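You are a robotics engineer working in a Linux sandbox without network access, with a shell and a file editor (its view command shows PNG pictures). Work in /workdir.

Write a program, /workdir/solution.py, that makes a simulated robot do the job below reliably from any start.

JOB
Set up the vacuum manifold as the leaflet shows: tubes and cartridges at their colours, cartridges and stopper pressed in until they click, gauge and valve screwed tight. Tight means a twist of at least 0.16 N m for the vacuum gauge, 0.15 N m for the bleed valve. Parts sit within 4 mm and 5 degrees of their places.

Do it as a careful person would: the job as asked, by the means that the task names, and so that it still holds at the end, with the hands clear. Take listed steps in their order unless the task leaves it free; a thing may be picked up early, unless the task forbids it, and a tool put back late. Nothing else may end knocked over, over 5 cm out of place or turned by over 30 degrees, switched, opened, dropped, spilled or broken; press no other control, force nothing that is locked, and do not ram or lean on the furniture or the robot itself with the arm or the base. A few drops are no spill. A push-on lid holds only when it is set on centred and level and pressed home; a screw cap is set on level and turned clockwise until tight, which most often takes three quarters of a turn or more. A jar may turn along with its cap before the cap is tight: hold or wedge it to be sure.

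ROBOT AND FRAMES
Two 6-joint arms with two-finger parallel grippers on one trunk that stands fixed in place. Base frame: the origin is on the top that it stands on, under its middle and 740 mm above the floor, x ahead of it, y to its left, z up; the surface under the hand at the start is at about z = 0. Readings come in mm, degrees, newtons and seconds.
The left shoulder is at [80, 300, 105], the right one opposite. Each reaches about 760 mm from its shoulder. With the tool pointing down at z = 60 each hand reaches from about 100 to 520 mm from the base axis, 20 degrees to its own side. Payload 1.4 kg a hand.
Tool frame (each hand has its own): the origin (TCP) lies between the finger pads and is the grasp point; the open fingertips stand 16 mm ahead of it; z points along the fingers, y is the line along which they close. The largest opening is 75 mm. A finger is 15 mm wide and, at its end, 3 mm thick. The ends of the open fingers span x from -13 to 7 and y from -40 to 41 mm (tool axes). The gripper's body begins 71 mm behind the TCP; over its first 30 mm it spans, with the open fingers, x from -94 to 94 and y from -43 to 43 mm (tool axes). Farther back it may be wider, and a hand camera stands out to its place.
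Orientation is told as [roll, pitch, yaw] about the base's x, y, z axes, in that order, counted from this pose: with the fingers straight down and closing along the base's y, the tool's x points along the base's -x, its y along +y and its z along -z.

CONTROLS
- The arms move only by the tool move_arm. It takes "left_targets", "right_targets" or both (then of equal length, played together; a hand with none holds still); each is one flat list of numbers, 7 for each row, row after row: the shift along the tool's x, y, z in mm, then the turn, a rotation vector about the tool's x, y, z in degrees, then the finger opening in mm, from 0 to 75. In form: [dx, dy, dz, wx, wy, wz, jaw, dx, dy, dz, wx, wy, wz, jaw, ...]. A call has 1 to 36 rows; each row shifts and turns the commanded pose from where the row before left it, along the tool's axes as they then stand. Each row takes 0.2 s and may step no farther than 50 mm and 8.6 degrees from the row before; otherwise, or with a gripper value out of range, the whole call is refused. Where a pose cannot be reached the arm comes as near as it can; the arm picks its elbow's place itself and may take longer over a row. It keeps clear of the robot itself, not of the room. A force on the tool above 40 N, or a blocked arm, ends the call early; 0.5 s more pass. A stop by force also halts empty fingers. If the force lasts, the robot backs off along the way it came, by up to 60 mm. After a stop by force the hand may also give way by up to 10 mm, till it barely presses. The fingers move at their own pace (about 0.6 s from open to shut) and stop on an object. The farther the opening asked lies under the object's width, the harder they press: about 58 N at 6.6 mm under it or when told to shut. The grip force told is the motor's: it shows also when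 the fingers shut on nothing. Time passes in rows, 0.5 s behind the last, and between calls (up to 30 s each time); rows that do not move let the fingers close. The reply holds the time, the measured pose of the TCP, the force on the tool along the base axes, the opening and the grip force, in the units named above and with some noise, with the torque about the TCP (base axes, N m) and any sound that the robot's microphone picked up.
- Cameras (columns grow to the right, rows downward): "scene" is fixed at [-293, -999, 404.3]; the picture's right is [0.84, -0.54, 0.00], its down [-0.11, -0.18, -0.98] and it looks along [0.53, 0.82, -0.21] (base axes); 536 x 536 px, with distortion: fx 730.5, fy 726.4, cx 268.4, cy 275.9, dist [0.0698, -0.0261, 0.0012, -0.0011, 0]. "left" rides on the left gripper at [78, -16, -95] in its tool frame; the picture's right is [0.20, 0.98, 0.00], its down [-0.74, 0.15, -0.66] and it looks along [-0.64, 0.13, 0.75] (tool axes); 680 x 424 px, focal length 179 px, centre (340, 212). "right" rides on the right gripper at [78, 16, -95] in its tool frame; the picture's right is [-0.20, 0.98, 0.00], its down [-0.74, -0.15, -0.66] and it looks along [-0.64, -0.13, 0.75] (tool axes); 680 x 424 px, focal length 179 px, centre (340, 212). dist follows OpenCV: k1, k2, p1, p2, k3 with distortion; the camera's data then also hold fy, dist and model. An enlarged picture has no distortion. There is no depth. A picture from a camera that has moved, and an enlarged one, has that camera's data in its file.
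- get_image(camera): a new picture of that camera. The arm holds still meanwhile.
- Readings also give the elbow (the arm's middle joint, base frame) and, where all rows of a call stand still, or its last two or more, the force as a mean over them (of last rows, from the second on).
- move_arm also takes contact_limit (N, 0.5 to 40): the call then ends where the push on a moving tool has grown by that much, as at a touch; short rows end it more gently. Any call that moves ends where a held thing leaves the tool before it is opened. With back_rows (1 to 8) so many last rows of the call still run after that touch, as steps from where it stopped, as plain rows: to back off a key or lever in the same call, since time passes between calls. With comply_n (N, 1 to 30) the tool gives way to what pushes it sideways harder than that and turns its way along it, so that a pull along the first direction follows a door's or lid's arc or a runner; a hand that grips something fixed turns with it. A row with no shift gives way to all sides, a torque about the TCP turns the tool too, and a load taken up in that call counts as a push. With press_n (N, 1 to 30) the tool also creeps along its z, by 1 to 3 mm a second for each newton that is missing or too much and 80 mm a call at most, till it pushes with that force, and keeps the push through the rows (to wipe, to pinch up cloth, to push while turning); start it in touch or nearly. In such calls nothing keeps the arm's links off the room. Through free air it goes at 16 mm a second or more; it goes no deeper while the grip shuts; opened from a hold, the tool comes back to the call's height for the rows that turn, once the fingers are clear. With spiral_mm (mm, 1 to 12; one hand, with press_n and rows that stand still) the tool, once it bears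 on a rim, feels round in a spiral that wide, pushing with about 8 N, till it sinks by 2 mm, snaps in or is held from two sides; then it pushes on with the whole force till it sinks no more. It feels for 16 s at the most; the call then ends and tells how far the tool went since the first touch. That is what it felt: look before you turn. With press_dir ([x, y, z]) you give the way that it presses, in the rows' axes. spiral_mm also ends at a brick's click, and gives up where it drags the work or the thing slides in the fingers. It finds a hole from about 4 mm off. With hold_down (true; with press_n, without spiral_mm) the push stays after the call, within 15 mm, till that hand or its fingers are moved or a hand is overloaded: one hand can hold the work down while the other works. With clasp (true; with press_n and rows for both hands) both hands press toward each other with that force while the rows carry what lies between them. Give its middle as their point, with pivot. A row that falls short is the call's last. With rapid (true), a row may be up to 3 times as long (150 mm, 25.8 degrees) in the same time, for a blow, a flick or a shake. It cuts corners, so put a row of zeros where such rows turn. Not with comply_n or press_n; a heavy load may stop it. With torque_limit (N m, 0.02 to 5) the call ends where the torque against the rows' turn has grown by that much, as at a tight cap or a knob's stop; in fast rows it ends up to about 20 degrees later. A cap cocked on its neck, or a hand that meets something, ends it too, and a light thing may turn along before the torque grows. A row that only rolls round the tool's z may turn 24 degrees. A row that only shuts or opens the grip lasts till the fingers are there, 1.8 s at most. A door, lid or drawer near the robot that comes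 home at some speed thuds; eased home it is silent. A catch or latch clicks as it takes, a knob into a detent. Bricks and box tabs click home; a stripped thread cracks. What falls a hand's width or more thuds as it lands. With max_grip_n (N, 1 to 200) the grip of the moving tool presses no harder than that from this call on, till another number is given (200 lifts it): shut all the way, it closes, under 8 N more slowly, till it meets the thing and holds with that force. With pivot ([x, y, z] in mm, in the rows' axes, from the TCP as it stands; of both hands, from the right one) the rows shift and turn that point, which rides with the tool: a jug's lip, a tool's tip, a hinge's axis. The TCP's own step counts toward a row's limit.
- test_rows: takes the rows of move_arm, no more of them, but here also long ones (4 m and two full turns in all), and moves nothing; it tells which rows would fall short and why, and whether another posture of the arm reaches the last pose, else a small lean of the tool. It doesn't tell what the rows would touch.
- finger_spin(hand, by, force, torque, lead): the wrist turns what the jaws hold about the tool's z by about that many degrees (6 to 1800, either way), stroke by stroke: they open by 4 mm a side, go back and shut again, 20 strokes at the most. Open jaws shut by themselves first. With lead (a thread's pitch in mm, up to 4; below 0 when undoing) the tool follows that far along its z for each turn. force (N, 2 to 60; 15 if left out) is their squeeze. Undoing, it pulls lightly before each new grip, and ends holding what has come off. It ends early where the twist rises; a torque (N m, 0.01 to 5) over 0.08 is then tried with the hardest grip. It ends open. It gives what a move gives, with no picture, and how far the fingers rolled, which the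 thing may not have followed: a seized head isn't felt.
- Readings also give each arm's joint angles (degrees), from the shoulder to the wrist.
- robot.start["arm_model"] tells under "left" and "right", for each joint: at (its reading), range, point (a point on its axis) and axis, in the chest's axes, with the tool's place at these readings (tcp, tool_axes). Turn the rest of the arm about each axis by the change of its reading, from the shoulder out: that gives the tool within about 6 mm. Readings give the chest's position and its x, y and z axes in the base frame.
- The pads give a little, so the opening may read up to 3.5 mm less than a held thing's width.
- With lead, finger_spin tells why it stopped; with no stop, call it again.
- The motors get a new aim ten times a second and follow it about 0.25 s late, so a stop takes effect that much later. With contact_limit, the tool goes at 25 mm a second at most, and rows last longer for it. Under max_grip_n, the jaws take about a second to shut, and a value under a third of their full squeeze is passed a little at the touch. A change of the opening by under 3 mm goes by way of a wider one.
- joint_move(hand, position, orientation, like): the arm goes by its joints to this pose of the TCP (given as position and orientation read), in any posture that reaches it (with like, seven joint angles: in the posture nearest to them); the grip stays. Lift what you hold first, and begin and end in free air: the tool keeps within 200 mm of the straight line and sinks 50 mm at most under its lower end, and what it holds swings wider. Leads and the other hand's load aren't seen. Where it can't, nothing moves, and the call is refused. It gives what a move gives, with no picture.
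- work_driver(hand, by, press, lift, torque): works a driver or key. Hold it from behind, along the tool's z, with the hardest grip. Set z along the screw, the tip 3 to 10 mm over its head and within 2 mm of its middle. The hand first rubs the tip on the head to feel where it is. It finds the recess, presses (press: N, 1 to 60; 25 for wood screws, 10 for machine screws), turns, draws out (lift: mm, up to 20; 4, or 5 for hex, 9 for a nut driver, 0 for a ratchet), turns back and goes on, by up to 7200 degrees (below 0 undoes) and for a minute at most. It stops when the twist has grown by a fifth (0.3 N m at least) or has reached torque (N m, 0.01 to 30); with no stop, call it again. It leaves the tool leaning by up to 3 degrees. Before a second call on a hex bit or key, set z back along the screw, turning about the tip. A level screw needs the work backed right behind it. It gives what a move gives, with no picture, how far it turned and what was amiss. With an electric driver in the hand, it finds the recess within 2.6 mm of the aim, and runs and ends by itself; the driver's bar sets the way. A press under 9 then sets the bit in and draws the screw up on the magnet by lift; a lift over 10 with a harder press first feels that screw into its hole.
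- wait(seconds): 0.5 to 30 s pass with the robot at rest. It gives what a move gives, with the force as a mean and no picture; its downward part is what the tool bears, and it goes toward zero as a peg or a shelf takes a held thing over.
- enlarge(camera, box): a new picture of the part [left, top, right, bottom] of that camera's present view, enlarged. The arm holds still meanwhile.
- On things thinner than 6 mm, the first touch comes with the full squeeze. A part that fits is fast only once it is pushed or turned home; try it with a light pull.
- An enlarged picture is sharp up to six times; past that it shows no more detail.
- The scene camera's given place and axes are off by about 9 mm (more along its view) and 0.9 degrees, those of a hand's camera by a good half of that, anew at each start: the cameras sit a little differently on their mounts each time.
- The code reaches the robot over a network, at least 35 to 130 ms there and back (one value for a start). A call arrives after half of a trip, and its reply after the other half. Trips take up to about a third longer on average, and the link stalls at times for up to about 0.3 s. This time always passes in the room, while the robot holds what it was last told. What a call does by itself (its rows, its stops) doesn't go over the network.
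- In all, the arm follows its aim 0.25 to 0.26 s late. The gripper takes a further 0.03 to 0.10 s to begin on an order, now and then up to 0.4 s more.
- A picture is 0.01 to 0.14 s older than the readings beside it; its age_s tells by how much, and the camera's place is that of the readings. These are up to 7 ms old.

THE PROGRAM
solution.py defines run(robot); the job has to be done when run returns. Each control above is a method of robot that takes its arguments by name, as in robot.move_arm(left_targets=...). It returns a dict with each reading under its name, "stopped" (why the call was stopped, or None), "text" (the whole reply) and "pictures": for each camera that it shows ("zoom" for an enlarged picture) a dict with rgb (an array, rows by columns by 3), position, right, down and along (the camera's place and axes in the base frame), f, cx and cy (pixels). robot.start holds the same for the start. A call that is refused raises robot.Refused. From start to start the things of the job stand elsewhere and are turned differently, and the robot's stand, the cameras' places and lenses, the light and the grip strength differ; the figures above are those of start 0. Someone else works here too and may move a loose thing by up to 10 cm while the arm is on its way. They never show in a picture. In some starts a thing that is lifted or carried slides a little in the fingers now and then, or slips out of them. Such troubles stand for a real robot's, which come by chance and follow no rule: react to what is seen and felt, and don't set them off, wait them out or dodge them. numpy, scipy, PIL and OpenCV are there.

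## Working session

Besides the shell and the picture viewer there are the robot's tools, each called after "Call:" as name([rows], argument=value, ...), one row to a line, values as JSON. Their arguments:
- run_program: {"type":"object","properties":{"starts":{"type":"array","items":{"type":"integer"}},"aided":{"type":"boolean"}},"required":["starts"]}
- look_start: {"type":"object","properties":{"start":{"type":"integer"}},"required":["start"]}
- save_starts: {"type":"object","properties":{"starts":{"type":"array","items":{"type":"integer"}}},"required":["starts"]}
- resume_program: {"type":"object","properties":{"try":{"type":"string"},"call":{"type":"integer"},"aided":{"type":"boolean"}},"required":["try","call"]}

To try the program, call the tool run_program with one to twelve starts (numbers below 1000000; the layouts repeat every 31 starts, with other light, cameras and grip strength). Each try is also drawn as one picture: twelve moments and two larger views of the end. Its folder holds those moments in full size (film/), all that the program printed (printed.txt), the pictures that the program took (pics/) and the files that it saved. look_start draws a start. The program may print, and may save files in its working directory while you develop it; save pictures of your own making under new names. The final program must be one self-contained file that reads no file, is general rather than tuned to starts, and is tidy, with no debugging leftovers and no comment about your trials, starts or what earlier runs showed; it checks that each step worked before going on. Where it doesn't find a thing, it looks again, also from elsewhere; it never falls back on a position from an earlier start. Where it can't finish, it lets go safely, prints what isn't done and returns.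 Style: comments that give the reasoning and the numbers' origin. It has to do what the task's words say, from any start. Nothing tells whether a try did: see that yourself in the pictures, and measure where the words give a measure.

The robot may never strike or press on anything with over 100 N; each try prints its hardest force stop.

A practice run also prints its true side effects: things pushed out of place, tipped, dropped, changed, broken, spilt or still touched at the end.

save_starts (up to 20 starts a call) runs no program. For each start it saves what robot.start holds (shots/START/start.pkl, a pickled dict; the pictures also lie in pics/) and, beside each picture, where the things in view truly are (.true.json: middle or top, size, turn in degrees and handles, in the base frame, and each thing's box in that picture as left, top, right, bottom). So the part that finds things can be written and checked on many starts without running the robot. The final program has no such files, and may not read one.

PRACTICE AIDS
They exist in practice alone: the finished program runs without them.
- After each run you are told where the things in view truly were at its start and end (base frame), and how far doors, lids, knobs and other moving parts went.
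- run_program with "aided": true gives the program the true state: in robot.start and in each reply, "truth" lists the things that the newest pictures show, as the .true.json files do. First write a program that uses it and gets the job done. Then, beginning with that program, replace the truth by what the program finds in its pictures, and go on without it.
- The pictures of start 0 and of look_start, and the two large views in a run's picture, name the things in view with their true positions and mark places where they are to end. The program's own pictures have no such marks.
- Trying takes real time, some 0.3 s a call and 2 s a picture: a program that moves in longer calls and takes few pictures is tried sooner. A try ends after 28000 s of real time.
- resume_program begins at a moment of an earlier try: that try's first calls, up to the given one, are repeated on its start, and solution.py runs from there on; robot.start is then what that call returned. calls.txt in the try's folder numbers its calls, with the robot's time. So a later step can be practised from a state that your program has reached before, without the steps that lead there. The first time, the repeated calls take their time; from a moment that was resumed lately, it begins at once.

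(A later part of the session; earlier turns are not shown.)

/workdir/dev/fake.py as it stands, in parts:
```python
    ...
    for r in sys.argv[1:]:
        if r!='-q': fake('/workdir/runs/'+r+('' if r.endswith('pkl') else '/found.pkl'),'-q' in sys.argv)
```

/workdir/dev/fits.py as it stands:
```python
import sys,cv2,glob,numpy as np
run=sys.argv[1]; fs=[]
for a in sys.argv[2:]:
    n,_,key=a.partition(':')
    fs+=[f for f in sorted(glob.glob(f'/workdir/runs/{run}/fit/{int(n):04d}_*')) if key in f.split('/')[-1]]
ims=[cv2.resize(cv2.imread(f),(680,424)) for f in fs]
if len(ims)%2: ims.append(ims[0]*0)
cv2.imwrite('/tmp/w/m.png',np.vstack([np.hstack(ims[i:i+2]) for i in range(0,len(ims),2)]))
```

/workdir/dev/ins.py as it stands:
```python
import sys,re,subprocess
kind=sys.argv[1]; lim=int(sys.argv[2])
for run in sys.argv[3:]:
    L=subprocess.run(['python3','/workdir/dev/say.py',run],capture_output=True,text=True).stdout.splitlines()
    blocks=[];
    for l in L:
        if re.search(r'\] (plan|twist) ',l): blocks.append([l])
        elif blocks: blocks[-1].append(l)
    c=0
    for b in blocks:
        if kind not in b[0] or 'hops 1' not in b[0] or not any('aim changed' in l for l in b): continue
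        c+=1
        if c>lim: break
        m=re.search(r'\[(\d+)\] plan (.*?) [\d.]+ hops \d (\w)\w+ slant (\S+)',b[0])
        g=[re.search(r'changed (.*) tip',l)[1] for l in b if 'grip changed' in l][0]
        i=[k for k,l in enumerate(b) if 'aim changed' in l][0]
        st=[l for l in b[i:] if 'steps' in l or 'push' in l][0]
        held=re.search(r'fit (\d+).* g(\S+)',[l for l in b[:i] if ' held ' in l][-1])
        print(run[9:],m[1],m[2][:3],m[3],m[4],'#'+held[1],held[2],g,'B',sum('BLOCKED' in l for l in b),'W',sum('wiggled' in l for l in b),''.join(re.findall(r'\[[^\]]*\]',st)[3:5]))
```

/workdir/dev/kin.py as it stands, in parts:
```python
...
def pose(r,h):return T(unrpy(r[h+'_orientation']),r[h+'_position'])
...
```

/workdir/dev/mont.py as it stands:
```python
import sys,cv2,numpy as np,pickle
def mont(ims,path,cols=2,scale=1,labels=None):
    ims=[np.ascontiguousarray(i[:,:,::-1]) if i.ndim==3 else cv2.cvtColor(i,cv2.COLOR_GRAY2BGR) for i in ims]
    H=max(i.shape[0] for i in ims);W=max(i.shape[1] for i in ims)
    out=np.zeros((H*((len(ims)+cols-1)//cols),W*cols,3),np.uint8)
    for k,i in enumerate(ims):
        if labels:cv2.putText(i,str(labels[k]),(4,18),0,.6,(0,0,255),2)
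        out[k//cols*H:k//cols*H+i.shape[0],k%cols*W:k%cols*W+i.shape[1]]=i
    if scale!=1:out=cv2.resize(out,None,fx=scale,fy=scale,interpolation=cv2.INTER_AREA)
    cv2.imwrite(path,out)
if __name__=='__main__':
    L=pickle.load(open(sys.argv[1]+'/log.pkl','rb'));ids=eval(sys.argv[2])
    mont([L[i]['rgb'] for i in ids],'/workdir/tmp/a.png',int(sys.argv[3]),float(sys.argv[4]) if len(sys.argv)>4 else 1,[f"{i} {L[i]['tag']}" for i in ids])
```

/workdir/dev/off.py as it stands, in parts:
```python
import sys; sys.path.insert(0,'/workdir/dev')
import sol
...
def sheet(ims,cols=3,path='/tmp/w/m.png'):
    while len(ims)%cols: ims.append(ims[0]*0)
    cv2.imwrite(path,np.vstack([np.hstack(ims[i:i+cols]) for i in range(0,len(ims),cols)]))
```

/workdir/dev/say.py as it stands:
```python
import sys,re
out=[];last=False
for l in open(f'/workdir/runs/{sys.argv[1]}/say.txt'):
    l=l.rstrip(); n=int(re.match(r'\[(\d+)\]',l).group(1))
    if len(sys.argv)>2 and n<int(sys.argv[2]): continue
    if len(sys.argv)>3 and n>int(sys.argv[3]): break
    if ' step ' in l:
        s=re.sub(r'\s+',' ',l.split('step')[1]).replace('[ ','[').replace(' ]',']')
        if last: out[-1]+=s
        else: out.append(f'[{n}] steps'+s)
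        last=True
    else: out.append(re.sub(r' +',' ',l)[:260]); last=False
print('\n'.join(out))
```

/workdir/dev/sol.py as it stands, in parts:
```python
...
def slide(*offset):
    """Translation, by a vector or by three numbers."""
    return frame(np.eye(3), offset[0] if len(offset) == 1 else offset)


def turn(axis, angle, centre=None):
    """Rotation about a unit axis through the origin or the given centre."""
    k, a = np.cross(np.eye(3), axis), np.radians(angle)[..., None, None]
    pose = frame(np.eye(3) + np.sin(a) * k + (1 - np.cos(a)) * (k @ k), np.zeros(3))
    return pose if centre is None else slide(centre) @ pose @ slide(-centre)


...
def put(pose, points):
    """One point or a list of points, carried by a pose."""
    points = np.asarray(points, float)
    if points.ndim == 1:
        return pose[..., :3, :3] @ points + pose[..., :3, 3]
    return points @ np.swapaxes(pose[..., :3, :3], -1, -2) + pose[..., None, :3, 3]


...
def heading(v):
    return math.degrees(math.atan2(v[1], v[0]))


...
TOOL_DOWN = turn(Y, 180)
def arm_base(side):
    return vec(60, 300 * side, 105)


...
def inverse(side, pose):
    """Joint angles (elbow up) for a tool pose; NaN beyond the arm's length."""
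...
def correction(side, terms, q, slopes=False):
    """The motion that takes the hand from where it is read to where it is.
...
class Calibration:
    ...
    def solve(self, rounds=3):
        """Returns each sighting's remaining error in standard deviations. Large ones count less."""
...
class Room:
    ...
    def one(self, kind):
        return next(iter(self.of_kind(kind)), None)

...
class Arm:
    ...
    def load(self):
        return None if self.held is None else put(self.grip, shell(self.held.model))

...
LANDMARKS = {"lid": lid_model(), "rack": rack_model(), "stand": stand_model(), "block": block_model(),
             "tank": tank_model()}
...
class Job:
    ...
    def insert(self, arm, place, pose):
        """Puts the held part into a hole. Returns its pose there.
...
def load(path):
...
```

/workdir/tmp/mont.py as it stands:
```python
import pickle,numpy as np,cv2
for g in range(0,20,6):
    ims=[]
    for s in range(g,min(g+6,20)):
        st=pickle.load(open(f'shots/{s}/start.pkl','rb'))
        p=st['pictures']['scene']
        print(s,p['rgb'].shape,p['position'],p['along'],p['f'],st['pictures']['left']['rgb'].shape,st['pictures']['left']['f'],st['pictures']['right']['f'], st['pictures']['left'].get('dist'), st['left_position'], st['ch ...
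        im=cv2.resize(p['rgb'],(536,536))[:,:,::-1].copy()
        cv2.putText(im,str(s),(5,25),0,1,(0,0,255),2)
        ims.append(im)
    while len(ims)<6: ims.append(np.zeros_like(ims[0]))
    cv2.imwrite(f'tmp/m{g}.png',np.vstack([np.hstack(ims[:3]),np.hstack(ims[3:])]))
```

View /tmp/w/m.png

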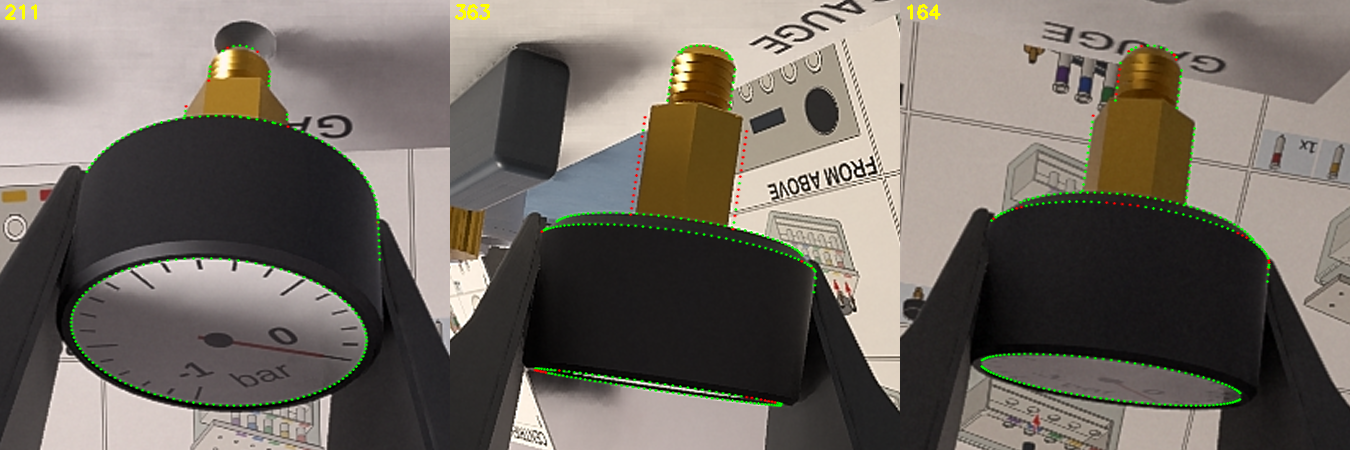

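```bash
cd /workdir; python3 dev/ins.py tube 6 027_start6 027_start10 027_start11 027_start4 027_start14| cut -c1-170; python3 dev/say.py 027_start11 150 260 | grep -v "residual\|fit .* rack" | cut -c1-330 | head -48
```

```text
6 165 red r 52.5 #106 0.77 [-1.8 -0. -0.9] [-0.1 0.2 0.2] B 6 W 7 [0.1 3.5 2.7][0.3 6.5 5.]
6 270 gre l 37.5 #122 0.77 [ 1.8 -0. 0.9] [-0.1 1.5 0.1] B 0 W 0 [0.6 -0. 0.5][-0.2 0.6 -0.8]
6 302 blu r 45.0 #130 0.66 [ 0.2 -0. -0.4] [-0.1 0.5 0.1] B 1 W 1 [0.3 0.9 2.8][0.4 3.2 5.1]
6 343 pur r 45.0 #139 0.76 [-1.3 -0.2 -0.7] [-0.2 0.3 0.5] B 0 W 0 [-0.3 -0.5 0.1][0.2 -1.2 0.6]
6 374 yel r 45.0 #147 0.76 [-2. -0.5 -0.2] [-0.6 2.9 1.4] B 6 W 7 [0.5 1.1 2.1][0.7 2.7 4.3]
6 463 red l 45.0 #163 0.62 [ 0.5 0.2 -0.7] [ 0.1 3.1 -0.2] B 0 W 1 [0.1 -0.3 0.7][1.7 -0.3 2.4]
10 428 red r 52.5 #284 0.77 [-1.7 -0.5 -0.1] [ 0.4 -3. -1. ] B 6 W 6 [-0.5 2.4 2.5][-0.8 4.5 5.1]
10 515 gre l 45.0 #300 0.83 [ 2.2 0.3 -0.1] [-0.3 2.2 0.8] B 0 W 0 [1. -0.5 0.5][1.4 -2.8 2.3]
10 547 blu r 62 #308 0.79 [1.1 0.2 0.4] [-0.2 1.9 0.9] B 0 W 0 [1.1 2.3 0.7][0.5 3. 1.5]
10 579 pur r 37.5 #316 0.63 [-1.1 0.1 -0.3] [-0.1 0.5 0.2] B 0 W 0 [0.1 0.2 0.7][-0. -0. 2.8]
10 610 yel r 45.0 #324 0.79 [-1.3 0.2 -0.4] [0. 0.3 0. ] B 1 W 1 [0.4 0.6 1.5][1.1 1.7 4.1]
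10 658 red l 52.5 #337 0.63 [-1.8 -0.2 -0.1] [ 0.1 1.3 -0.2] B 0 W 1 [-0. -0.5 1.9][3.2 0. 4.5]
11 190 red r 45.0 #123 0.83 [ 0.2 -0.1 -0.1] [ 0.1 1. -0.2] B 6 W 6 [0.4 -0.1 -0.7][0.6 1.2 1.5]
11 307 gre r 30.0 #139 0.70 [1.1 0.3 0.5] [ 0.8 1. -1.1] B 6 W 6 [0.5 -0.1 1.6][0.4 0.4 4.]
11 411 blu r 37.5 #155 0.63 [-0.9 -0.2 -0.4] [ 0.1 0.8 -0.1] B 0 W 1 [0.4 -0.1 0.8][-0.7 0.3 3.2]
11 443 pur r 45.0 #163 0.74 [-0.1 -0.1 -0.2] [-0.1 0.9 0.1] B 0 W 2 [0. 0.3 -0.1][0. 0.3 1.7]
11 476 yel r 37.5 #171 0.81 [-0.4 -0. -0.7] [-0.3 -0.1 0.6] B 6 W 6 [-1.2 -0.7 -0.5][-0.8 0.2 -0.8]
11 586 red r 30.0 #187 0.80 [-1. -0.2 -0.3] [-0.4 2.2 0.6] B 0 W 0 [-0.1 0.3 -0.2][0.4 0.2 0.1]
4 243 red r 52.5 #166 0.80 [-1.7 -0.1 -0.4] [-0.2 2.8 0.6] B 0 W 0 [0.6 -0.2 1.4][-0. -0.2 2.9]
4 275 gre l 30.0 #174 0.79 [1.3 0.2 0.8] [-0.1 -4.2 0.1] B 0 W 0 [-0.1 0.6 -0.1][-0.3 0.2 -0.2]
4 307 blu r 45.0 #182 0.61 [-1. 0.1 -0.5] [-0.2 0.1 0.4] B 0 W 0 [-0.3 -0.3 -1.1][-0.6 -0.2 -1.4]
4 339 pur r 45.0 #190 0.75 [-0.5 0.1 -0.4] [ 0. 0.2 -0.1] B 0 W 0 [0.5 1.8 -0.2][0.3 2.4 1.1]
4 370 yel r 45.0 #198 0.80 [-0.3 0.2 -0.1] [-0.2 0.6 0.4] B 0 W 0 [0.2 -0.2 1.][0.7 -0.3 3.2]
14 451 red l 45.0 #296 0.77 [-0.5 0.3 -0.6] [ 0.4 0.7 -0.9] B 0 W 0 [-0.3 -0.1 -0.1][0.4 1.9 1.9]
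14 482 yel l 22.5 #304 0.64 [ 0. 0.2 -0. ] [ 0.5 0.1 -0.4] B 0 W 0 [-0.2 0. 0.6][0.2 -0.4 -0.4]
14 513 gre l 45.0 #312 0.66 [-0.2 0.3 -0.5] [-0.3 1.5 0.6] B 0 W 0 [1.5 -1. 0.2][3.2 0.2 2.9]
14 543 blu l 30.0 #320 0.74 [-0.4 0.2 -0.6] [ 0.3 0.4 -0.4] B 0 W 0 [-0.3 -0. 0.3][-0.8 -0.1 0.5]
14 574 pur l 45.0 #328 0.61 [-1.1 0.2 -0.5] [ 0.2 0.6 -0.4] B 0 W 0 [0. -0.7 -0.5][-0.3 -1.1 -0.5]
[150] TROUBLE the rack does not show at its place
[158] CHECKPOINT c158
[158] plan rack 2.2 hops 1 left slant 40 w 17.3 33.3 first 1.7
[161] steps [-0.7 0.7 0.4] [0.8 -0.9 -0.2] [0.2 0.9 0.2] [0.1 1.3 -1.5] [-0.2 -1.7 0.5]
[166] closed 16.9 of 17.3 grip 53.1
[168] grip changed [ 1.3 -0.1 -1.4] [0.1 0.3 0.1] tip [0.1 2.4 0.3]
[170] grip changed [ 0.4 -0. -0.1] [-0. -0. 0.1] tip [-0.4 0.2 -0.2]
[171] steps [-3.4 1.4 -4.1] [-0.7 0.1 -1.2] [-0.8 0.5 -0.3] [-0.6 -1.1 0.8] [2.6 -2.2 0.5] [4.1 -1.3 2.2] [3.9 -2.2 1.8] [2.8 -0.7 3.3] [1.6 -0.4 1.4] [1.2 -1.1 1.3] [1.3 -0.5 -0.2] [2.1 -0.7 1.3] [2.5 -0.5 1.3] [1.7 -0.8 1.8] [1.2 -0.4 2.6] [1.6 -0.8 3.1] [1.5 -1.1 2.5]
[190] seating [ 1.2 2.2 -0.8] [-1. -0.8 -0.8 -0.7]
[190] CHECKPOINT rack
[190] plan red tube 1.6 hops 1 right slant 45.0 w 15.8 24.8 first 0.6
[193] fit 118 stand g0.87 n360 p0.00 [ 400.6 -317.2 -0.2]
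[194] fit 119 red tube g0.72 n195 p1.00 [ 425. -317.5 3.9]
[194] moved by [-0. -0.2 0.1] tilt 0.3
[195] steps [-1.4 0.7 -0.4] [-1.2 0.8 -0.5] [-0.3 -1.2 0.7] [-0.4 0.3 -0.6] [-0.4 -0.3 0.2]
[200] closed 15.1 of 15.8 grip 15.8
[202] fit 120 held red tube g0.78 n214 p0.00 [ 425.8 -317.6 49.4]
[202] grip changed [ 0.2 -0.1 -0.1] [ 0.1 1. -0.2] tip [-1.8 -0. -0.1]
[204] fit 121 held red tube g0.85 n210 p0.00 [308.4 99.9 125.1]
[204] grip changed [-0.9 0.4 0.5] [-0.1 2.1 0.3] tip [-0.5 -2.4 0.4]
[205] seat unseen
[207] steps [-2.6 -0.3 -2.8] [-0.9 -0.5 -0.8]
[209] fit 123 held red tube g0.83 n206 p0.00 [308.3 102.5 76.1]
[209] grip changed [-0.9 0. 1. ] [-0.2 0.8 0.4] tip [-0.7 0. 0. ]
[209] aim changed [0. 0. 0.]
[210] steps [0.9 0.1 0.7] [-0.4 0.6 1.7] [0.4 -0.1 -0.7] [0.6 1.2 1.5] [0.1 0.7 1.5] [-1.2 -0.1 -0.8] [-0.2 -1.3 -1.4] [1.7 4.1 3.1] [3.5 11.2 8.5]
[219] wiggled [3.5 8.5 4.9]
[219] BLOCKED
[221] steps [-1.5 -0.2 1.1] [-0.1 0.5 -1.9]
[223] fit 124 held red tube g0.73 n208 p0.00 [309.2 103.6 75.1]
[223] grip changed [-0.4 0. 0.4] [-0.1 0.2 0.3] tip [-0.5 0.1 0. ]
[223] aim changed [0. 0. 0.]
[224] steps [0.1 0.3 0.] [-0.4 -0.3 1.] [-0.1 -0.4 -0.6] [-0.7 -0.5 -1.6] [0.1 0.8 -0.1] [1.1 0.1 0.1] [-0.2 0.4 -0.8] [2.3 4.7 3.1] [4.7 12.3 8.4]
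[233] wiggled [6. 8.6 5.6]
[233] BLOCKED
[235] steps [1.3 -0. 0.8] [-0. 0. 0.5]
[237] fit 125 held red tube g0.83 n208 p0.00 [309.5 102.9 77.4]
[237] grip changed [-0.6 0. 0.6] [-0.1 0.5 0.2] tip [-0.4 -0.1 0. ]
[237] aim changed [0. 0. 0.]
[238] steps [1. -0.5 -0.9] [0.6 -0.2 0.6] [0.8 0.3 -0.3] [0.1 -0.4 -1.8] [0.2 -0.3 -1.9] [-0.4 -0.1 -2.3] [-0. 0.8 -1.7] [1.8 3.3 2.6] [4. 12.1 7.6]
[247] wiggled [ 2.5 10.8 5.1]
[247] BLOCKED
[249] steps [-1.9 1.6 -1.] [-1.5 -0.4 -1.6]
[251] fit 126 held red tube g0.81 n208 p0.00 [307.9 102.7 75.4]
[251] grip changed [-0.3 -0. 0.2] [-0.1 0.1 0.3] tip [-0.5 0.2 0.1]
[251] aim changed [0. 0. 0.]
[252] steps [0.1 -0.1 -0.2] [0.4 0. -0.5] [0.5 0.3 0.5] [0.4 1.2 1.2] [0.7 -0.5 0.9] [0.8 0.1 1.4] [0.8 -0.1 0.2] [2.4 3.9 4.] [4.1 10.7 9.6]
```

```bash
cd /workdir; python3 dev/say.py 027_start11 100 150 | cut -c1-250 | tail -12; grep "fit .* rack" runs/027_start11/say.txt | sed -n '8,22p' | cut -c1-70; python3 dev/fits.py 027_start11 117 122 123:rack 126:tube
```

```text
[135] seed black [558. 204. 10.] 3
[137] seed white [365. 78. 10.] 2
[139] seed white [ 149. -242. 10.] 2
[141] fit 105 ('stopcock', None) g0.95 n240 p0.98 [ 119.5 -236.5 6.6]
[141] seed black [349. 215. 10.] 2
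[143] seed black [156. 241. 10.] 2
[145] seed black [ 142. -299. 10.] 1
[147] fit 108 ('stopper', None) g0.80 n138 p0.93 [ 115.8 -297. 6.9]
[147] CHECKPOINT found
[147] plan rack 7.2 hops 2 left slant 10 w 17.3 33.3 first 0.1
[150] fit 109 rack g0.10 n484 p0.00 [250.4 293.4 4.4]
[150] TROUBLE the rack does not show at its place
[150]   fit 109 rack g0.10 n484 p0.00 [250.4 293.4   4.4]
[153]   fit 110 rack g0.13 n618 p0.00 [257.7 283.    7.9]
[155]   fit 111 rack g0.09 n589 p0.00 [256.6 275.7  -6.9]
[158]   fit 113 rack g0.87 n506 p0.00 [251.8 225.5  -1.2]
[160]   fit 114 rack g0.95 n612 p0.00 [253.8 227.4  -0.7]
[168]   fit 115 held rack g0.89 n578 p0.00 [253.2 224.4  13.4]
[170]   fit 116 held rack g0.94 n577 p0.00 [320.8  21.3 131.6]
[190]   fit 117 rack g0.92 n606 p0.00 [326.4  17.2   7.6]
[205]   fit 122 rack g0.09 n93 p0.00 [324.8  17.1   4.2]
[209]   fit 123 aim rack g0.05 n166 p0.00 [326.2  17.5   8. ]
[223]   fit 124 aim rack g0.06 n167 p0.00 [325.8  17.6   7.8]
[237]   fit 125 aim rack g0.04 n168 p0.00 [326.2  17.6   8. ]
[251]   fit 126 aim rack g0.05 n170 p0.00 [326.4  17.6   7.8]
[265]   fit 127 aim rack g0.05 n167 p0.00 [326.3  17.7   8.1]
[279]   fit 128 aim rack g0.08 n174 p0.00 [326.4  17.4   7.7]
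```

View /tmp/w/m.png

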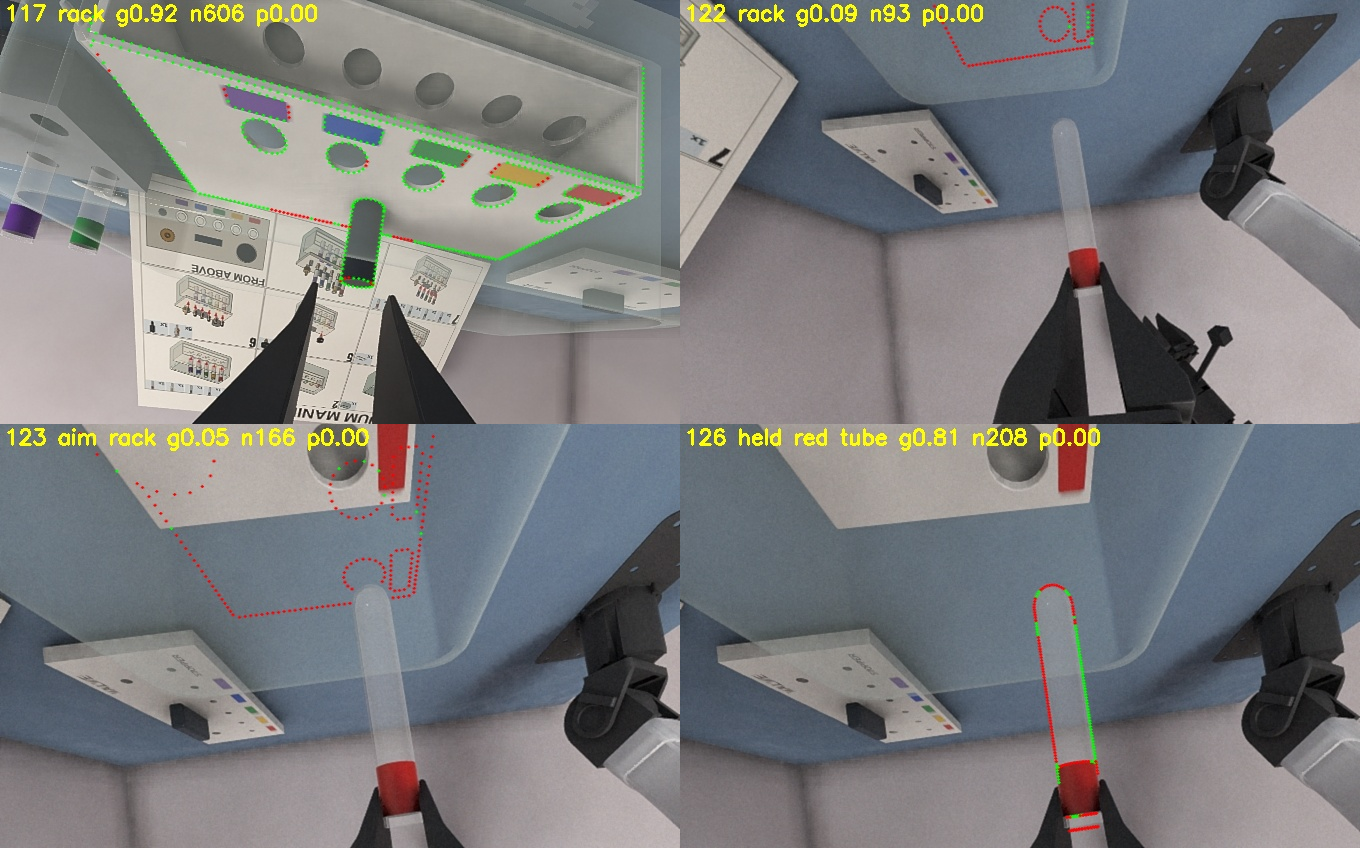

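```bash
cd /workdir; ls runs/027_start11 | head -30 | tr '\n' ' '; ls runs/027_start11/film | tr '\n' ' '; grep -h "seat unseen" runs/027_*/say.txt | wc -l; for r in runs/027_*; do echo $r $(grep -c "seat unseen" $r/say.txt) $(grep "TROUBLE" $r/say.txt | grep -c "moved\|does not show at"); done; grep "fit .* rack" runs/027_start11/say.txt | awk '{print $1,$4,$5,$6,$7,$8,$9,$10,$11,$12}' | grep -v aim | sed -n '14,30p'; cat runs/027_start11/printed.txt | cut -c1-150 | head -20
```

```text
c158.pkl c307.pkl c411.pkl c443.pkl c476.pkl c586.pkl c644.pkl c675.pkl c684.pkl c723.pkl calls.txt end.pkl film film.png fit found.pkl log moves.pkl pics printed.txt rack.pkl say.txt solution.py 00_0s.png 01_41s.png 02_76s.png 03_135s.png 04_198s.png 05_281s.png 06_351s.png 07_484s.png 08_667s.png 09_865s.png 10_961s.png 11_1066s.png 38
runs/027_start10 5 7
runs/027_start11 8 2
runs/027_start14 1 0
runs/027_start15 3 0
runs/027_start16 11 5
runs/027_start18 5 2
runs/027_start4 1 5
runs/027_start6 3 1
runs/027_start7 1 0
[170] held rack g0.94 n577 p0.00 [320.8 21.3 131.6] 
[190] rack g0.92 n606 p0.00 [326.4 17.2 7.6]  
[205] rack g0.09 n93 p0.00 [324.8 17.1 4.2]  
[321] rack g0.51 n425 p0.00 [328.6 9. 6.5]  
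[425] rack g0.55 n398 p0.00 [325.9 14.3 6.7]  
[442] rack g0.51 n435 p0.00 [327.4 13.9 7.1]  
[457] rack g0.52 n399 p0.00 [324.5 13.7 6.5]  
[475] rack g0.47 n407 p0.00 [327.6 14.4 7. ] 
[490] rack g0.38 n189 p0.00 [327. 13.8 6. ] 
[600] rack g0.47 n234 p0.00 [328.1 17.9 5.7]  
[616] rack g0.45 n333 p0.00 [327.9 12.3 6.9]  
[620] rack g0.08 n510 p0.00 [318.1 15.4 -5. ] 
[622] rack g0.83 n604 p0.00 [326. 22.2 8. ] 
[627] rack g0.83 n272 p0.00 [326.8 22.4 9.1]  
[630] rack g0.81 n513 p0.00 [325.4 22.3 8.4]  
[633] rack g0.93 n659 p0.00 [326. 22. 7.9]  
[636] rack g0.81 n609 p0.00 [325.1 21.1 8.3]  
CHECKPOINT found call 147 cpu 29 
150 the rack does not show at its place
290 the red tube does not go into its hole
394 the green tube does not go into its hole
569 the yellow tube does not go into its hole
617 the red tube does not show where it was left
678 the green tube does not show at its place
701 something holds the right hand back
706 something holds the right hand back
798 the green tube does not go into its hole
806 the right arm was stopped: stopped in row 2 (right hand): the force on the tool passed its limit at 47 N (the readings are from after the stop); t
814 the right arm was stopped: stopped in row 1 (right hand): the force on the tool passed its limit at 51 N (the readings are from after the stop); t
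821 the right arm was stopped: stopped in row 1 (right hand): the force on the tool passed its limit at 42 N (the readings are from after the stop); t
stopped: the right arm was stopped: stopped in row 1 (right hand): the force on the tool passed its limit at 44 N (the readings are from after the sto
CHECKPOINT end call 829 cpu 87 {'move_arm': (580, 1259, 3106), 'enlarge': (236, 237, 0), 'get_image': (13, 17, 0)}
while withdrawing: the right arm was stopped: stopped in row 1 (right hand): the force on the tool passed its limit at 44 N (the readings are from aft
not done: ['lid', 'green tube', 'yellow tube', 'red cartridge', 'blue cartridge', 'purple cartridge', 'gauge', 'valve', 'stopcock', 'stopcock', 'yello
```

```bash
cd /workdir; python3 - <<'EOF'
import cv2,glob,numpy as np
fs=sorted(glob.glob('/workdir/runs/027_start11/film/*'))
ims=[cv2.imread(f) for f in fs]; print(ims[0].shape)
import sys; sys.path.insert(0,'dev')
from off import sheet
a=[cv2.resize(ims[k],(450,450*ims[0].shape[0]//ims[0].shape[1])) for k in (0,5,6,7,8,9)]
sheet(a,3)
EOF
sed -n '190p;205p;321p;425p;620p' runs/027_start11/calls.txt | cut -c1-100; python3 dev/say.py 027_start11 612 640 | cut -c1-120 | head -20
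```

```text
(400, 640, 3)
190 257.4 s enlarge
205 280.8 s enlarge
321 420.0 s enlarge
425 545.0 s enlarge
620 785.8 s enlarge
[612] steps [1.5 0.5 2.9] [4.3 5.2 3.4]
[616] fit 188 rack g0.45 n333 p0.00 [327.9 12.3 6.9]
[617] fit 189 red tube g0.11 n165 p0.00 [307.4 116.4 11. ]
[617] TROUBLE the red tube does not show where it was left
[620] fit 190 rack g0.08 n510 p0.00 [318.1 15.4 -5. ]
[622] fit 191 rack g0.83 n604 p0.00 [326. 22.2 8. ]
[622] residual 1.0
[623] [792s l ] F [-2.3 2.2 -2.8] T [-0.02, 0.06, -0.01] e [-68.8 -53.5 7.2] [-9.2 -1.1 -3. ] w 33.0 left hand out of re
[624] [793s l ] F [-0.7 0.6 0.3] T [-0.01, 0.03, 0.03] e [-68.5 -53.3 7.2] [-9.2 -1.1 -3.1] w 33.0 left hand out of reac
[625] [794s l ] F [-1.3 0. 0.4] T [-0.01, 0.04, 0.05] e [-68.5 -53.3 7.2] [-9.2 -1.1 -3.1] w 33.0 left hand out of reach
[626] command off [-0.8 -2.7 -0.8]
[627] fit 192 rack g0.83 n272 p0.00 [326.8 22.4 9.1]
[627] residual 2.9
[628] fit 193 red tube g0.14 n173 p0.00 [309.3 109.2 10.5]
[630] fit 194 rack g0.81 n513 p0.00 [325.4 22.3 8.4]
[630] residual 1.2
[631] fit 195 red tube g0.12 n180 p0.00 [309.5 108.2 9.7]
[633] fit 196 rack g0.93 n659 p0.00 [326. 22. 7.9]
[633] residual 1.6
[636] fit 198 rack g0.81 n609 p0.00 [325.1 21.1 8.3]
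```

View /tmp/w/m.png

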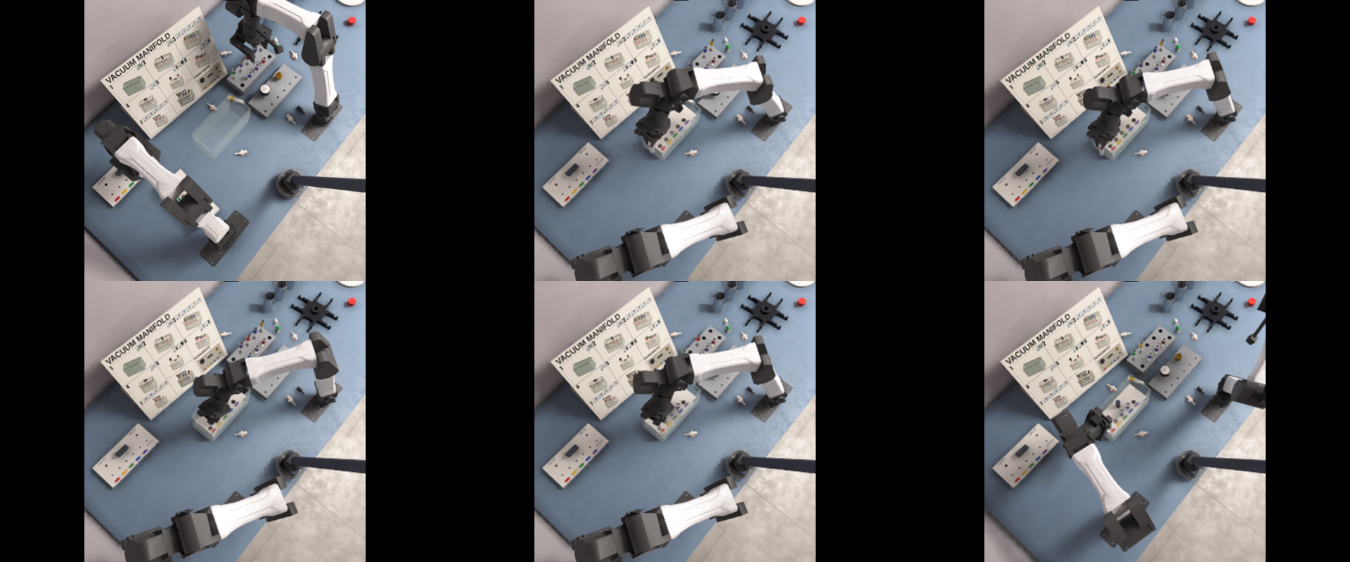

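```bash
cd /workdir; cat > /tmp/w/t1.py <<'EOF'
import sys; sys.path.insert(0,'/workdir/dev')
from off import *
for run in sorted(glob.glob('/workdir/runs/027_*')):
    job=load(run+'/found.pkl')[0]; end=load(run+'/end.pkl')[0]
    names={t.landmark:t.kind for t in job.room.things if t.landmark is not None}
    c=collections.Counter((s[0],names.get(s[3],'x')) for s in job.calibration.sightings)
    tank=job.room.one('tank').pose[:3,3]
    d=[]
    for side in (1,-1):
        tool=slide(tank+(0,0,200))@turn(Z,heading(tank-arm_base(side)))@turn(Y,-40)@TOOL_DOWN
        q=inverse(side,tool)
        d.append(put(correction(side,end.calibration.terms[side],q),tank+100*Z)-put(correction(side,job.calibration.terms[side],q),tank+100*Z))
    print(run[-7:],tank.round(),'L',' '.join(f"{k}{c[1,k]}" for k in LANDMARKS if c[1,k]),'| R',' '.join(f"{k}{c[-1,k]}" for k in LANDMARKS if c[-1,k]),(d[0]-d[1]).round(), job.calibration.solve().round(1)[-40:].max())
EOF
python3 /tmp/w/t1.py; grep -B1 "seat unseen" runs/027_start{10,14,15,16,18,4,6,7}/say.txt | grep fit | awk '{print substr($1,10,12),$3,$4,$5,$6}' | tr '\n' ';'
```

```text
start10 [320. 104.   0.] L lid12 rack12 stand7 block6 tank7 | R lid1 rack1 stand9 block6 tank2 [ 1. -0. -1.] 13.2
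start11 [324.  19.   0.] L lid3 rack4 tank3 | R stand1 block2 [1. 1. 3.] 28.2
start14 [269. 461.  -0.] L lid10 rack8 stand16 block15 tank10 | R stand1 block1 [nan nan nan] 8.0
start15 [279. 559.   0.] L lid6 rack3 stand6 block5 tank3 | R stand1 block1 [nan nan nan] 8.9
start16 [330. 503.  -0.] L lid7 rack3 stand8 block5 tank3 | R stand3 block2 [nan nan nan] 5.8
start18 [266. 463.  -0.] L lid3 rack4 stand7 block6 tank3 | R stand3 block2 [nan nan nan] 10.1
_start4 [322. 113.  -0.] L lid8 rack5 block3 tank5 | R lid1 stand5 block5 [ 1. -0. -2.] 13.2
_start6 [327. 108.  -0.] L lid6 rack4 stand4 block2 tank3 | R lid1 rack1 stand5 block3 [ 1. -0.  0.] 4.2
_start7 [321. -95.  -0.] L lid3 rack4 stand3 tank1 | R lid2 rack1 stand8 block8 tank5 [-0.  0.  1.] 27.5
start10/say. 283 rack g0.95 n65;start10/say. 291 stand g0.97 n180;start10/say. 307 rack g0.88 n147;start10/say. 336 rack g0.98 n124;start10/say. 632 lid g0.74 n442;start14/say. 295 rack g0.94 n107;start15/say. 112 rack g0.95 n151;start15/say. 120 rack g0.94 n189;start15/say. 128 rack g0.92 n193;start16/say. 114 rack g0.98 n142;start16/say. 310 lid g0.77 n160;start16/say. 331 lid g0.73 n358;start16/say. 387 lid g1.00 n78;start16/say. 413 lid g0.96 n110;start16/say. 453 lid g0.97 n108;start16/say. 469 lid g0.73 n119;start16/say. 481 lid g1.00 n13;start16/say. 497 lid g0.75 n99;start16/say. 521 lid g0.77 n100;start16/say. 539 lid g0.78 n109;start18/say. 108 rack g0.98 n163;start18/say. 264 lid g0.89 n137;start18/say. 308 lid g0.95 n117;start18/say. 363 lid g1.00 n46;start18/say. 405 lid g0.87 n103;start4/say.t 165 rack g1.00 n10;start6/say.t 105 rack g0.96 n81;start6/say.t 113 stand g0.96 n157;start6/say.t 162 rack g0.96 n119;start7/say.t 169 rack g0.89 n55;
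```

```bash
cd /workdir; grep -h -o "\[[0-9]*\] *seating.*" runs/027_*/say.txt | cut -c1-70; for s in 16 18 4; do n=$(grep "plan lid" runs/027_start$s/say.txt | tail -1 | grep -o "^\[[0-9]*" | tr -d '['); python3 dev/say.py 027_start$s $n $((n+32)) | grep "steps\|seating\|plan lid\|grip ch" | cut -c1-260; done
```

```text
[428]    seating [ 1.2  1.3 -1.2] [-1.1 -1.  -1.3 -1.2]
[713]    seating [-1.5  0.9  1. ] [0.8 0.9 1.2 1.2]
[190]    seating [ 1.2  2.2 -0.8] [-1.  -0.8 -0.8 -0.7]
[451]    seating [-0.4  0.7 -0.9] [-0.9 -0.8 -1.1 -0.9]
[627]    seating [-0.4  0.2  1. ] [1.1 1.  1.  0.9]
[182]    seating [-0.6  0.5 -0.3] [-0.3 -0.1 -0.5 -0.4]
[188]    seating [-1.3  1.8 -0.4] [-0.4 -0.4 -0.4 -0.4]
[385]    seating [-0.   0.4  1.6] [1.6 1.6 1.5 1.6]
[169]    seating [-1.  -0.1 -0.9] [-0.3 -0.6 -1.1 -1.4]
[347]    seating [-0.8 -0.2  1.1] [1.2 1.  1.3 1.1]
[243]    seating [-0.7  1.8  0.3] [0.1 0.3 0.2 0.4]
[446]    seating [-0.1 -0.1  1.6] [1.5 1.4 1.7 1.7]
[165]    seating [-1.9  1.3 -0.1] [ 0.  -0.4  0.1 -0.3]
[549]    seating [-0.6 -0.2  1.5] [1.4 1.5 1.4 1.5]
[273]    seating [-1.1  1.9 -0.4] [-0.4 -0.1 -0.7 -0.4]
[362] plan lid 0.9 hops 1 left slant 37.5 w 13 31 first 0.5
[365] steps [0. -1.6 -0.6] [0.6 -0.5 -0.3] [0.4 -0.5 0.1] [-1.4 1. 0.6] [-0.8 -0.1 0.1]
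[372] grip changed [-0.1 -0.1 0.7] [-0.1 0. 0. ] tip [ 0.4 0.2 -0.5]
[374] grip changed [-0.2 0.2 -0.2] [-0.1 -0.1 0.1] tip [-0.3 0. 0.3]
[375] steps [-3.5 -4.9 -4.4] [-0. -1.2 -1.9] [1.2 -1. -0.6] [-0.3 -0.3 0.5] [4.8 4.1 4.1] [4.8 4.6 4.4] [4. 3.3 3.] [0. 1.1 3.7]
[385] seating [-0. 0.4 1.6] [1.6 1.6 1.5 1.6]
[324] plan lid 1.9 hops 1 left slant 37.5 w 50.6 68.6 first 1.0
[327] steps [1.4 -0.7 1.5] [0.9 1. 0.8] [-0. -0.2 0.6] [1.1 0.1 -0.3] [0.3 1. 0.4]
[334] grip changed [1.1 0.1 0.2] [ 0.2 0.3 -0. ] tip [-0.3 -0.9 -0.7]
[336] grip changed [-0.2 -0.3 -0.1] [0.2 0. 0. ] tip [ 0. -0.4 0.2]
[337] steps [-4. -3.3 -2.3] [-1.6 -1.9 -0.5] [-0. 0.3 0.3] [0.2 -0.7 -0.1] [4.8 4.5 1.9] [5.5 3.4 1.9] [4.6 2.7 1.5] [1. -0.3 2.1]
[347] seating [-0.8 -0.2 1.1] [1.2 1. 1.3 1.1]
[423] plan lid 1.0 hops 1 left slant 37.5 w 13 31 first 0.5
[426] steps [-1.6 0.3 0.9] [-0.6 -0.6 0.1] [-0.7 -0.1 -0.7] [-0.1 0.2 1.1] [-0.5 -0. -0.3]
[433] grip changed [-1.1 0.3 0.1] [0.1 0.3 0.1] tip [ 0.8 -0.1 0.6]
[435] grip changed [ 0. -0.1 0.1] [ 0.1 -0. -0. ] tip [-0.2 -0. -0. ]
[436] steps [-5.2 4.8 -2.5] [-0.5 2.2 -0.5] [-0.2 0.3 -0.2] [-0.4 -0.2 0.] [4.9 -5.8 3.4] [4.6 -5.6 3.4] [3.9 -3.8 2.4] [-0.2 -1.6 2.9]
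[446] seating [-0.1 -0.1 1.6] [1.5 1.4 1.7 1.7]
```

```bash
cd /workdir; grep -h TROUBLE runs/027_*/say.txt | sed 's/^\[[0-9]*\] TROUBLE //; s/red \|yellow \|green \|blue \|purple //; s/left hand\|right hand/hand/; s/left arm\|right arm/arm/' | cut -c1-60 | sort | uniq -c | sort -rn; python3 dev/say.py 027_start4 1188 1200 | cut -c1-220; python3 dev/say.py 027_start11 676 712 | grep -v resid | cut -c1-200
```

```text
     79 something holds the hand back
     29 the stopcock does not show where it was left
     23 the cartridge does not go into its hole
     11 the stopcock does not show at its place
      7 the tube does not go into its hole
      6 the gauge does not show at its place
      6 the arm was stopped: stopped in row 2 (hand): the force on t
      4 the arm was stopped on its way: None
      3 there is no place to put the stopcock down
      3 the cartridge does not show at its place
      3 the arm was stopped: stopped in row 1 (hand): the force on t
      2 the tube does not show where it was left
      2 the gauge does not go into its hole
      1 the valve does not show where it was left
      1 the tube does not show at its place
      1 the stopper slipped out of the fingers
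      1 the stopcock was missed by the fingers
      1 the stopcock does not go into its hole
      1 the rack does not show at its place
      1 the gauge does not show where it was left
      1 the cartridge does not show where it was left
      1 the arm was stopped: out of reach
      1 the arm was stopped on its way: out of reach
[1188] closed 21.4 of 22 grip 55.8
[1190] fit 574 held stopcock g0.90 n185 p0.00 [247.8 199.7 19. ]
[1190] grip changed [ 0.2 -0.2 -0.4] [-0. -1.4 0.1] tip [-0.1 0.1 -0.3]
[1192] fit 575 held stopcock g0.80 n183 p0.00 [298.5 195.7 145.2]
[1192] grip changed [-0.8 0.4 1.2] [-0.1 0.1 0.2] tip [ 1.1 -0.9 0.1]
[1193] fit 576 lid g0.85 n439 p0.00 [323.7 114.5 114.8]
[1193] residual 7.0
[1194] steps [-1.5 -3.9 0.2] [-3.3 -3.4 3.7]
[1196] fit 577 held stopcock g0.89 n183 p0.00 [297.7 198.8 144. ]
[1196] grip changed [-0.4 0.2 0.4] [ 0.1 0.3 -0.3] tip [ 0.3 -0.3 0.1]
[1196] fit 577 aim lid g0.88 n428 p0.00 [322.9 114. 114.2]
[1196] aim changed [ 0.6 0.2 -0.3]
[1197] steps [-3.8 -5.3 4.2] [-3.6 -5.5 6.3]
[1198] TROUBLE something holds the left hand back
[677] fit 210 stand g0.52 n397 p0.00 [ 404.4 -317.5 -1.5]
[678] fit 211 green tube g0.64 n185 p0.00 [ 430.4 -229.8 3.7]
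[678] TROUBLE the green tube does not show at its place
[681] fit 212 stand g0.87 n558 p0.00 [ 400.2 -313.9 -0.1]
[683] fit 213 stand g0.93 n366 p0.00 [ 401. -316.5 0.4]
[684] fit 214 green tube g0.82 n217 p1.00 [ 428.4 -229. 4.7]
[684] moved by [ 0.1 -1.5 0.3] tilt 0.6
[684] CHECKPOINT c684
[684] plan yellow tube 4.1 hops 1 right slant 37.5 w 15.8 24.8 first 3.0
[687] fit 215 stand g0.94 n344 p0.00 [ 400.9 -315.2 -0. ]
[688] fit 216 yellow tube g0.84 n201 p1.00 [ 426.5 -272.5 4. ]
[688] moved by [-0.1 0.8 0.6] tilt 0.4
[689] steps [-2.6 0.9 4.] [-0.3 0.4 -0.5] [0.3 1.2 0.4] [0.1 -1.5 -1.4] [-0. 0.6 0.3]
[694] closed 15.1 of 15.8 grip 15.2
[696] fit 217 held yellow tube g0.80 n214 p0.00 [ 427.8 -271.5 49.9]
[696] grip changed [ 0.3 0. -0.2] [ 0.1 0.1 -0.1] tip [-0.5 -0.4 0. ]
[698] fit 218 held yellow tube g0.84 n213 p0.00 [308.2 75.4 128.1]
[698] grip changed [-0.3 0.2 0. ] [-0. 0.2 -0. ] tip [-0.2 -0. 0.1]
[699] fit 219 rack g0.25 n214 p0.00 [328.7 25.5 6. ]
[699] seat unseen
[701] steps [-1.8 30.1 20.9]
[701] TROUBLE something holds the right hand back
[704] fit 220 held yellow tube g0.91 n190 p0.00 [ 412.7 -244.5 62.7]
[704] grip changed [-1.6 -1.1 0.6] [-0.6 22.4 1.4] tip [-14. 29.5 7.1] SLIP
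[705] fit 221 stand g0.95 n303 p0.00 [ 400.8 -316.1 -0.1]
[706] steps [-3.6 4.1 7.4]
[706] TROUBLE something holds the right hand back
[708] fit 222 held yellow tube g0.74 n213 p0.00 [ 423.1 -273.4 52.1]
[708] grip changed [-0.3 -0.1 0.6] [ 0. 0.1 -0. ] tip [ 0.5 -0.3 -0.1]
[709] fit 223 stand g0.92 n222 p0.00 [ 401. -316.7 -0.1]
[710] steps [-3.9 -0.9 2.2] [0.2 0.5 1.1]
[712] fit 224 held yellow tube g0.75 n216 p0.00 [ 428.8 -273.2 44.2]
[712] grip changed [ 0.7 -0.1 -0. ] [ 0.1 -1.8 -0.2] tip [ 2. -1.3 -0.5]
[712] fit 224 aim stand g0.96 n176 p0.00 [ 400.9 -316.4 -0.2]
[712] aim changed [-0.2 -0.9 -0.3]
```

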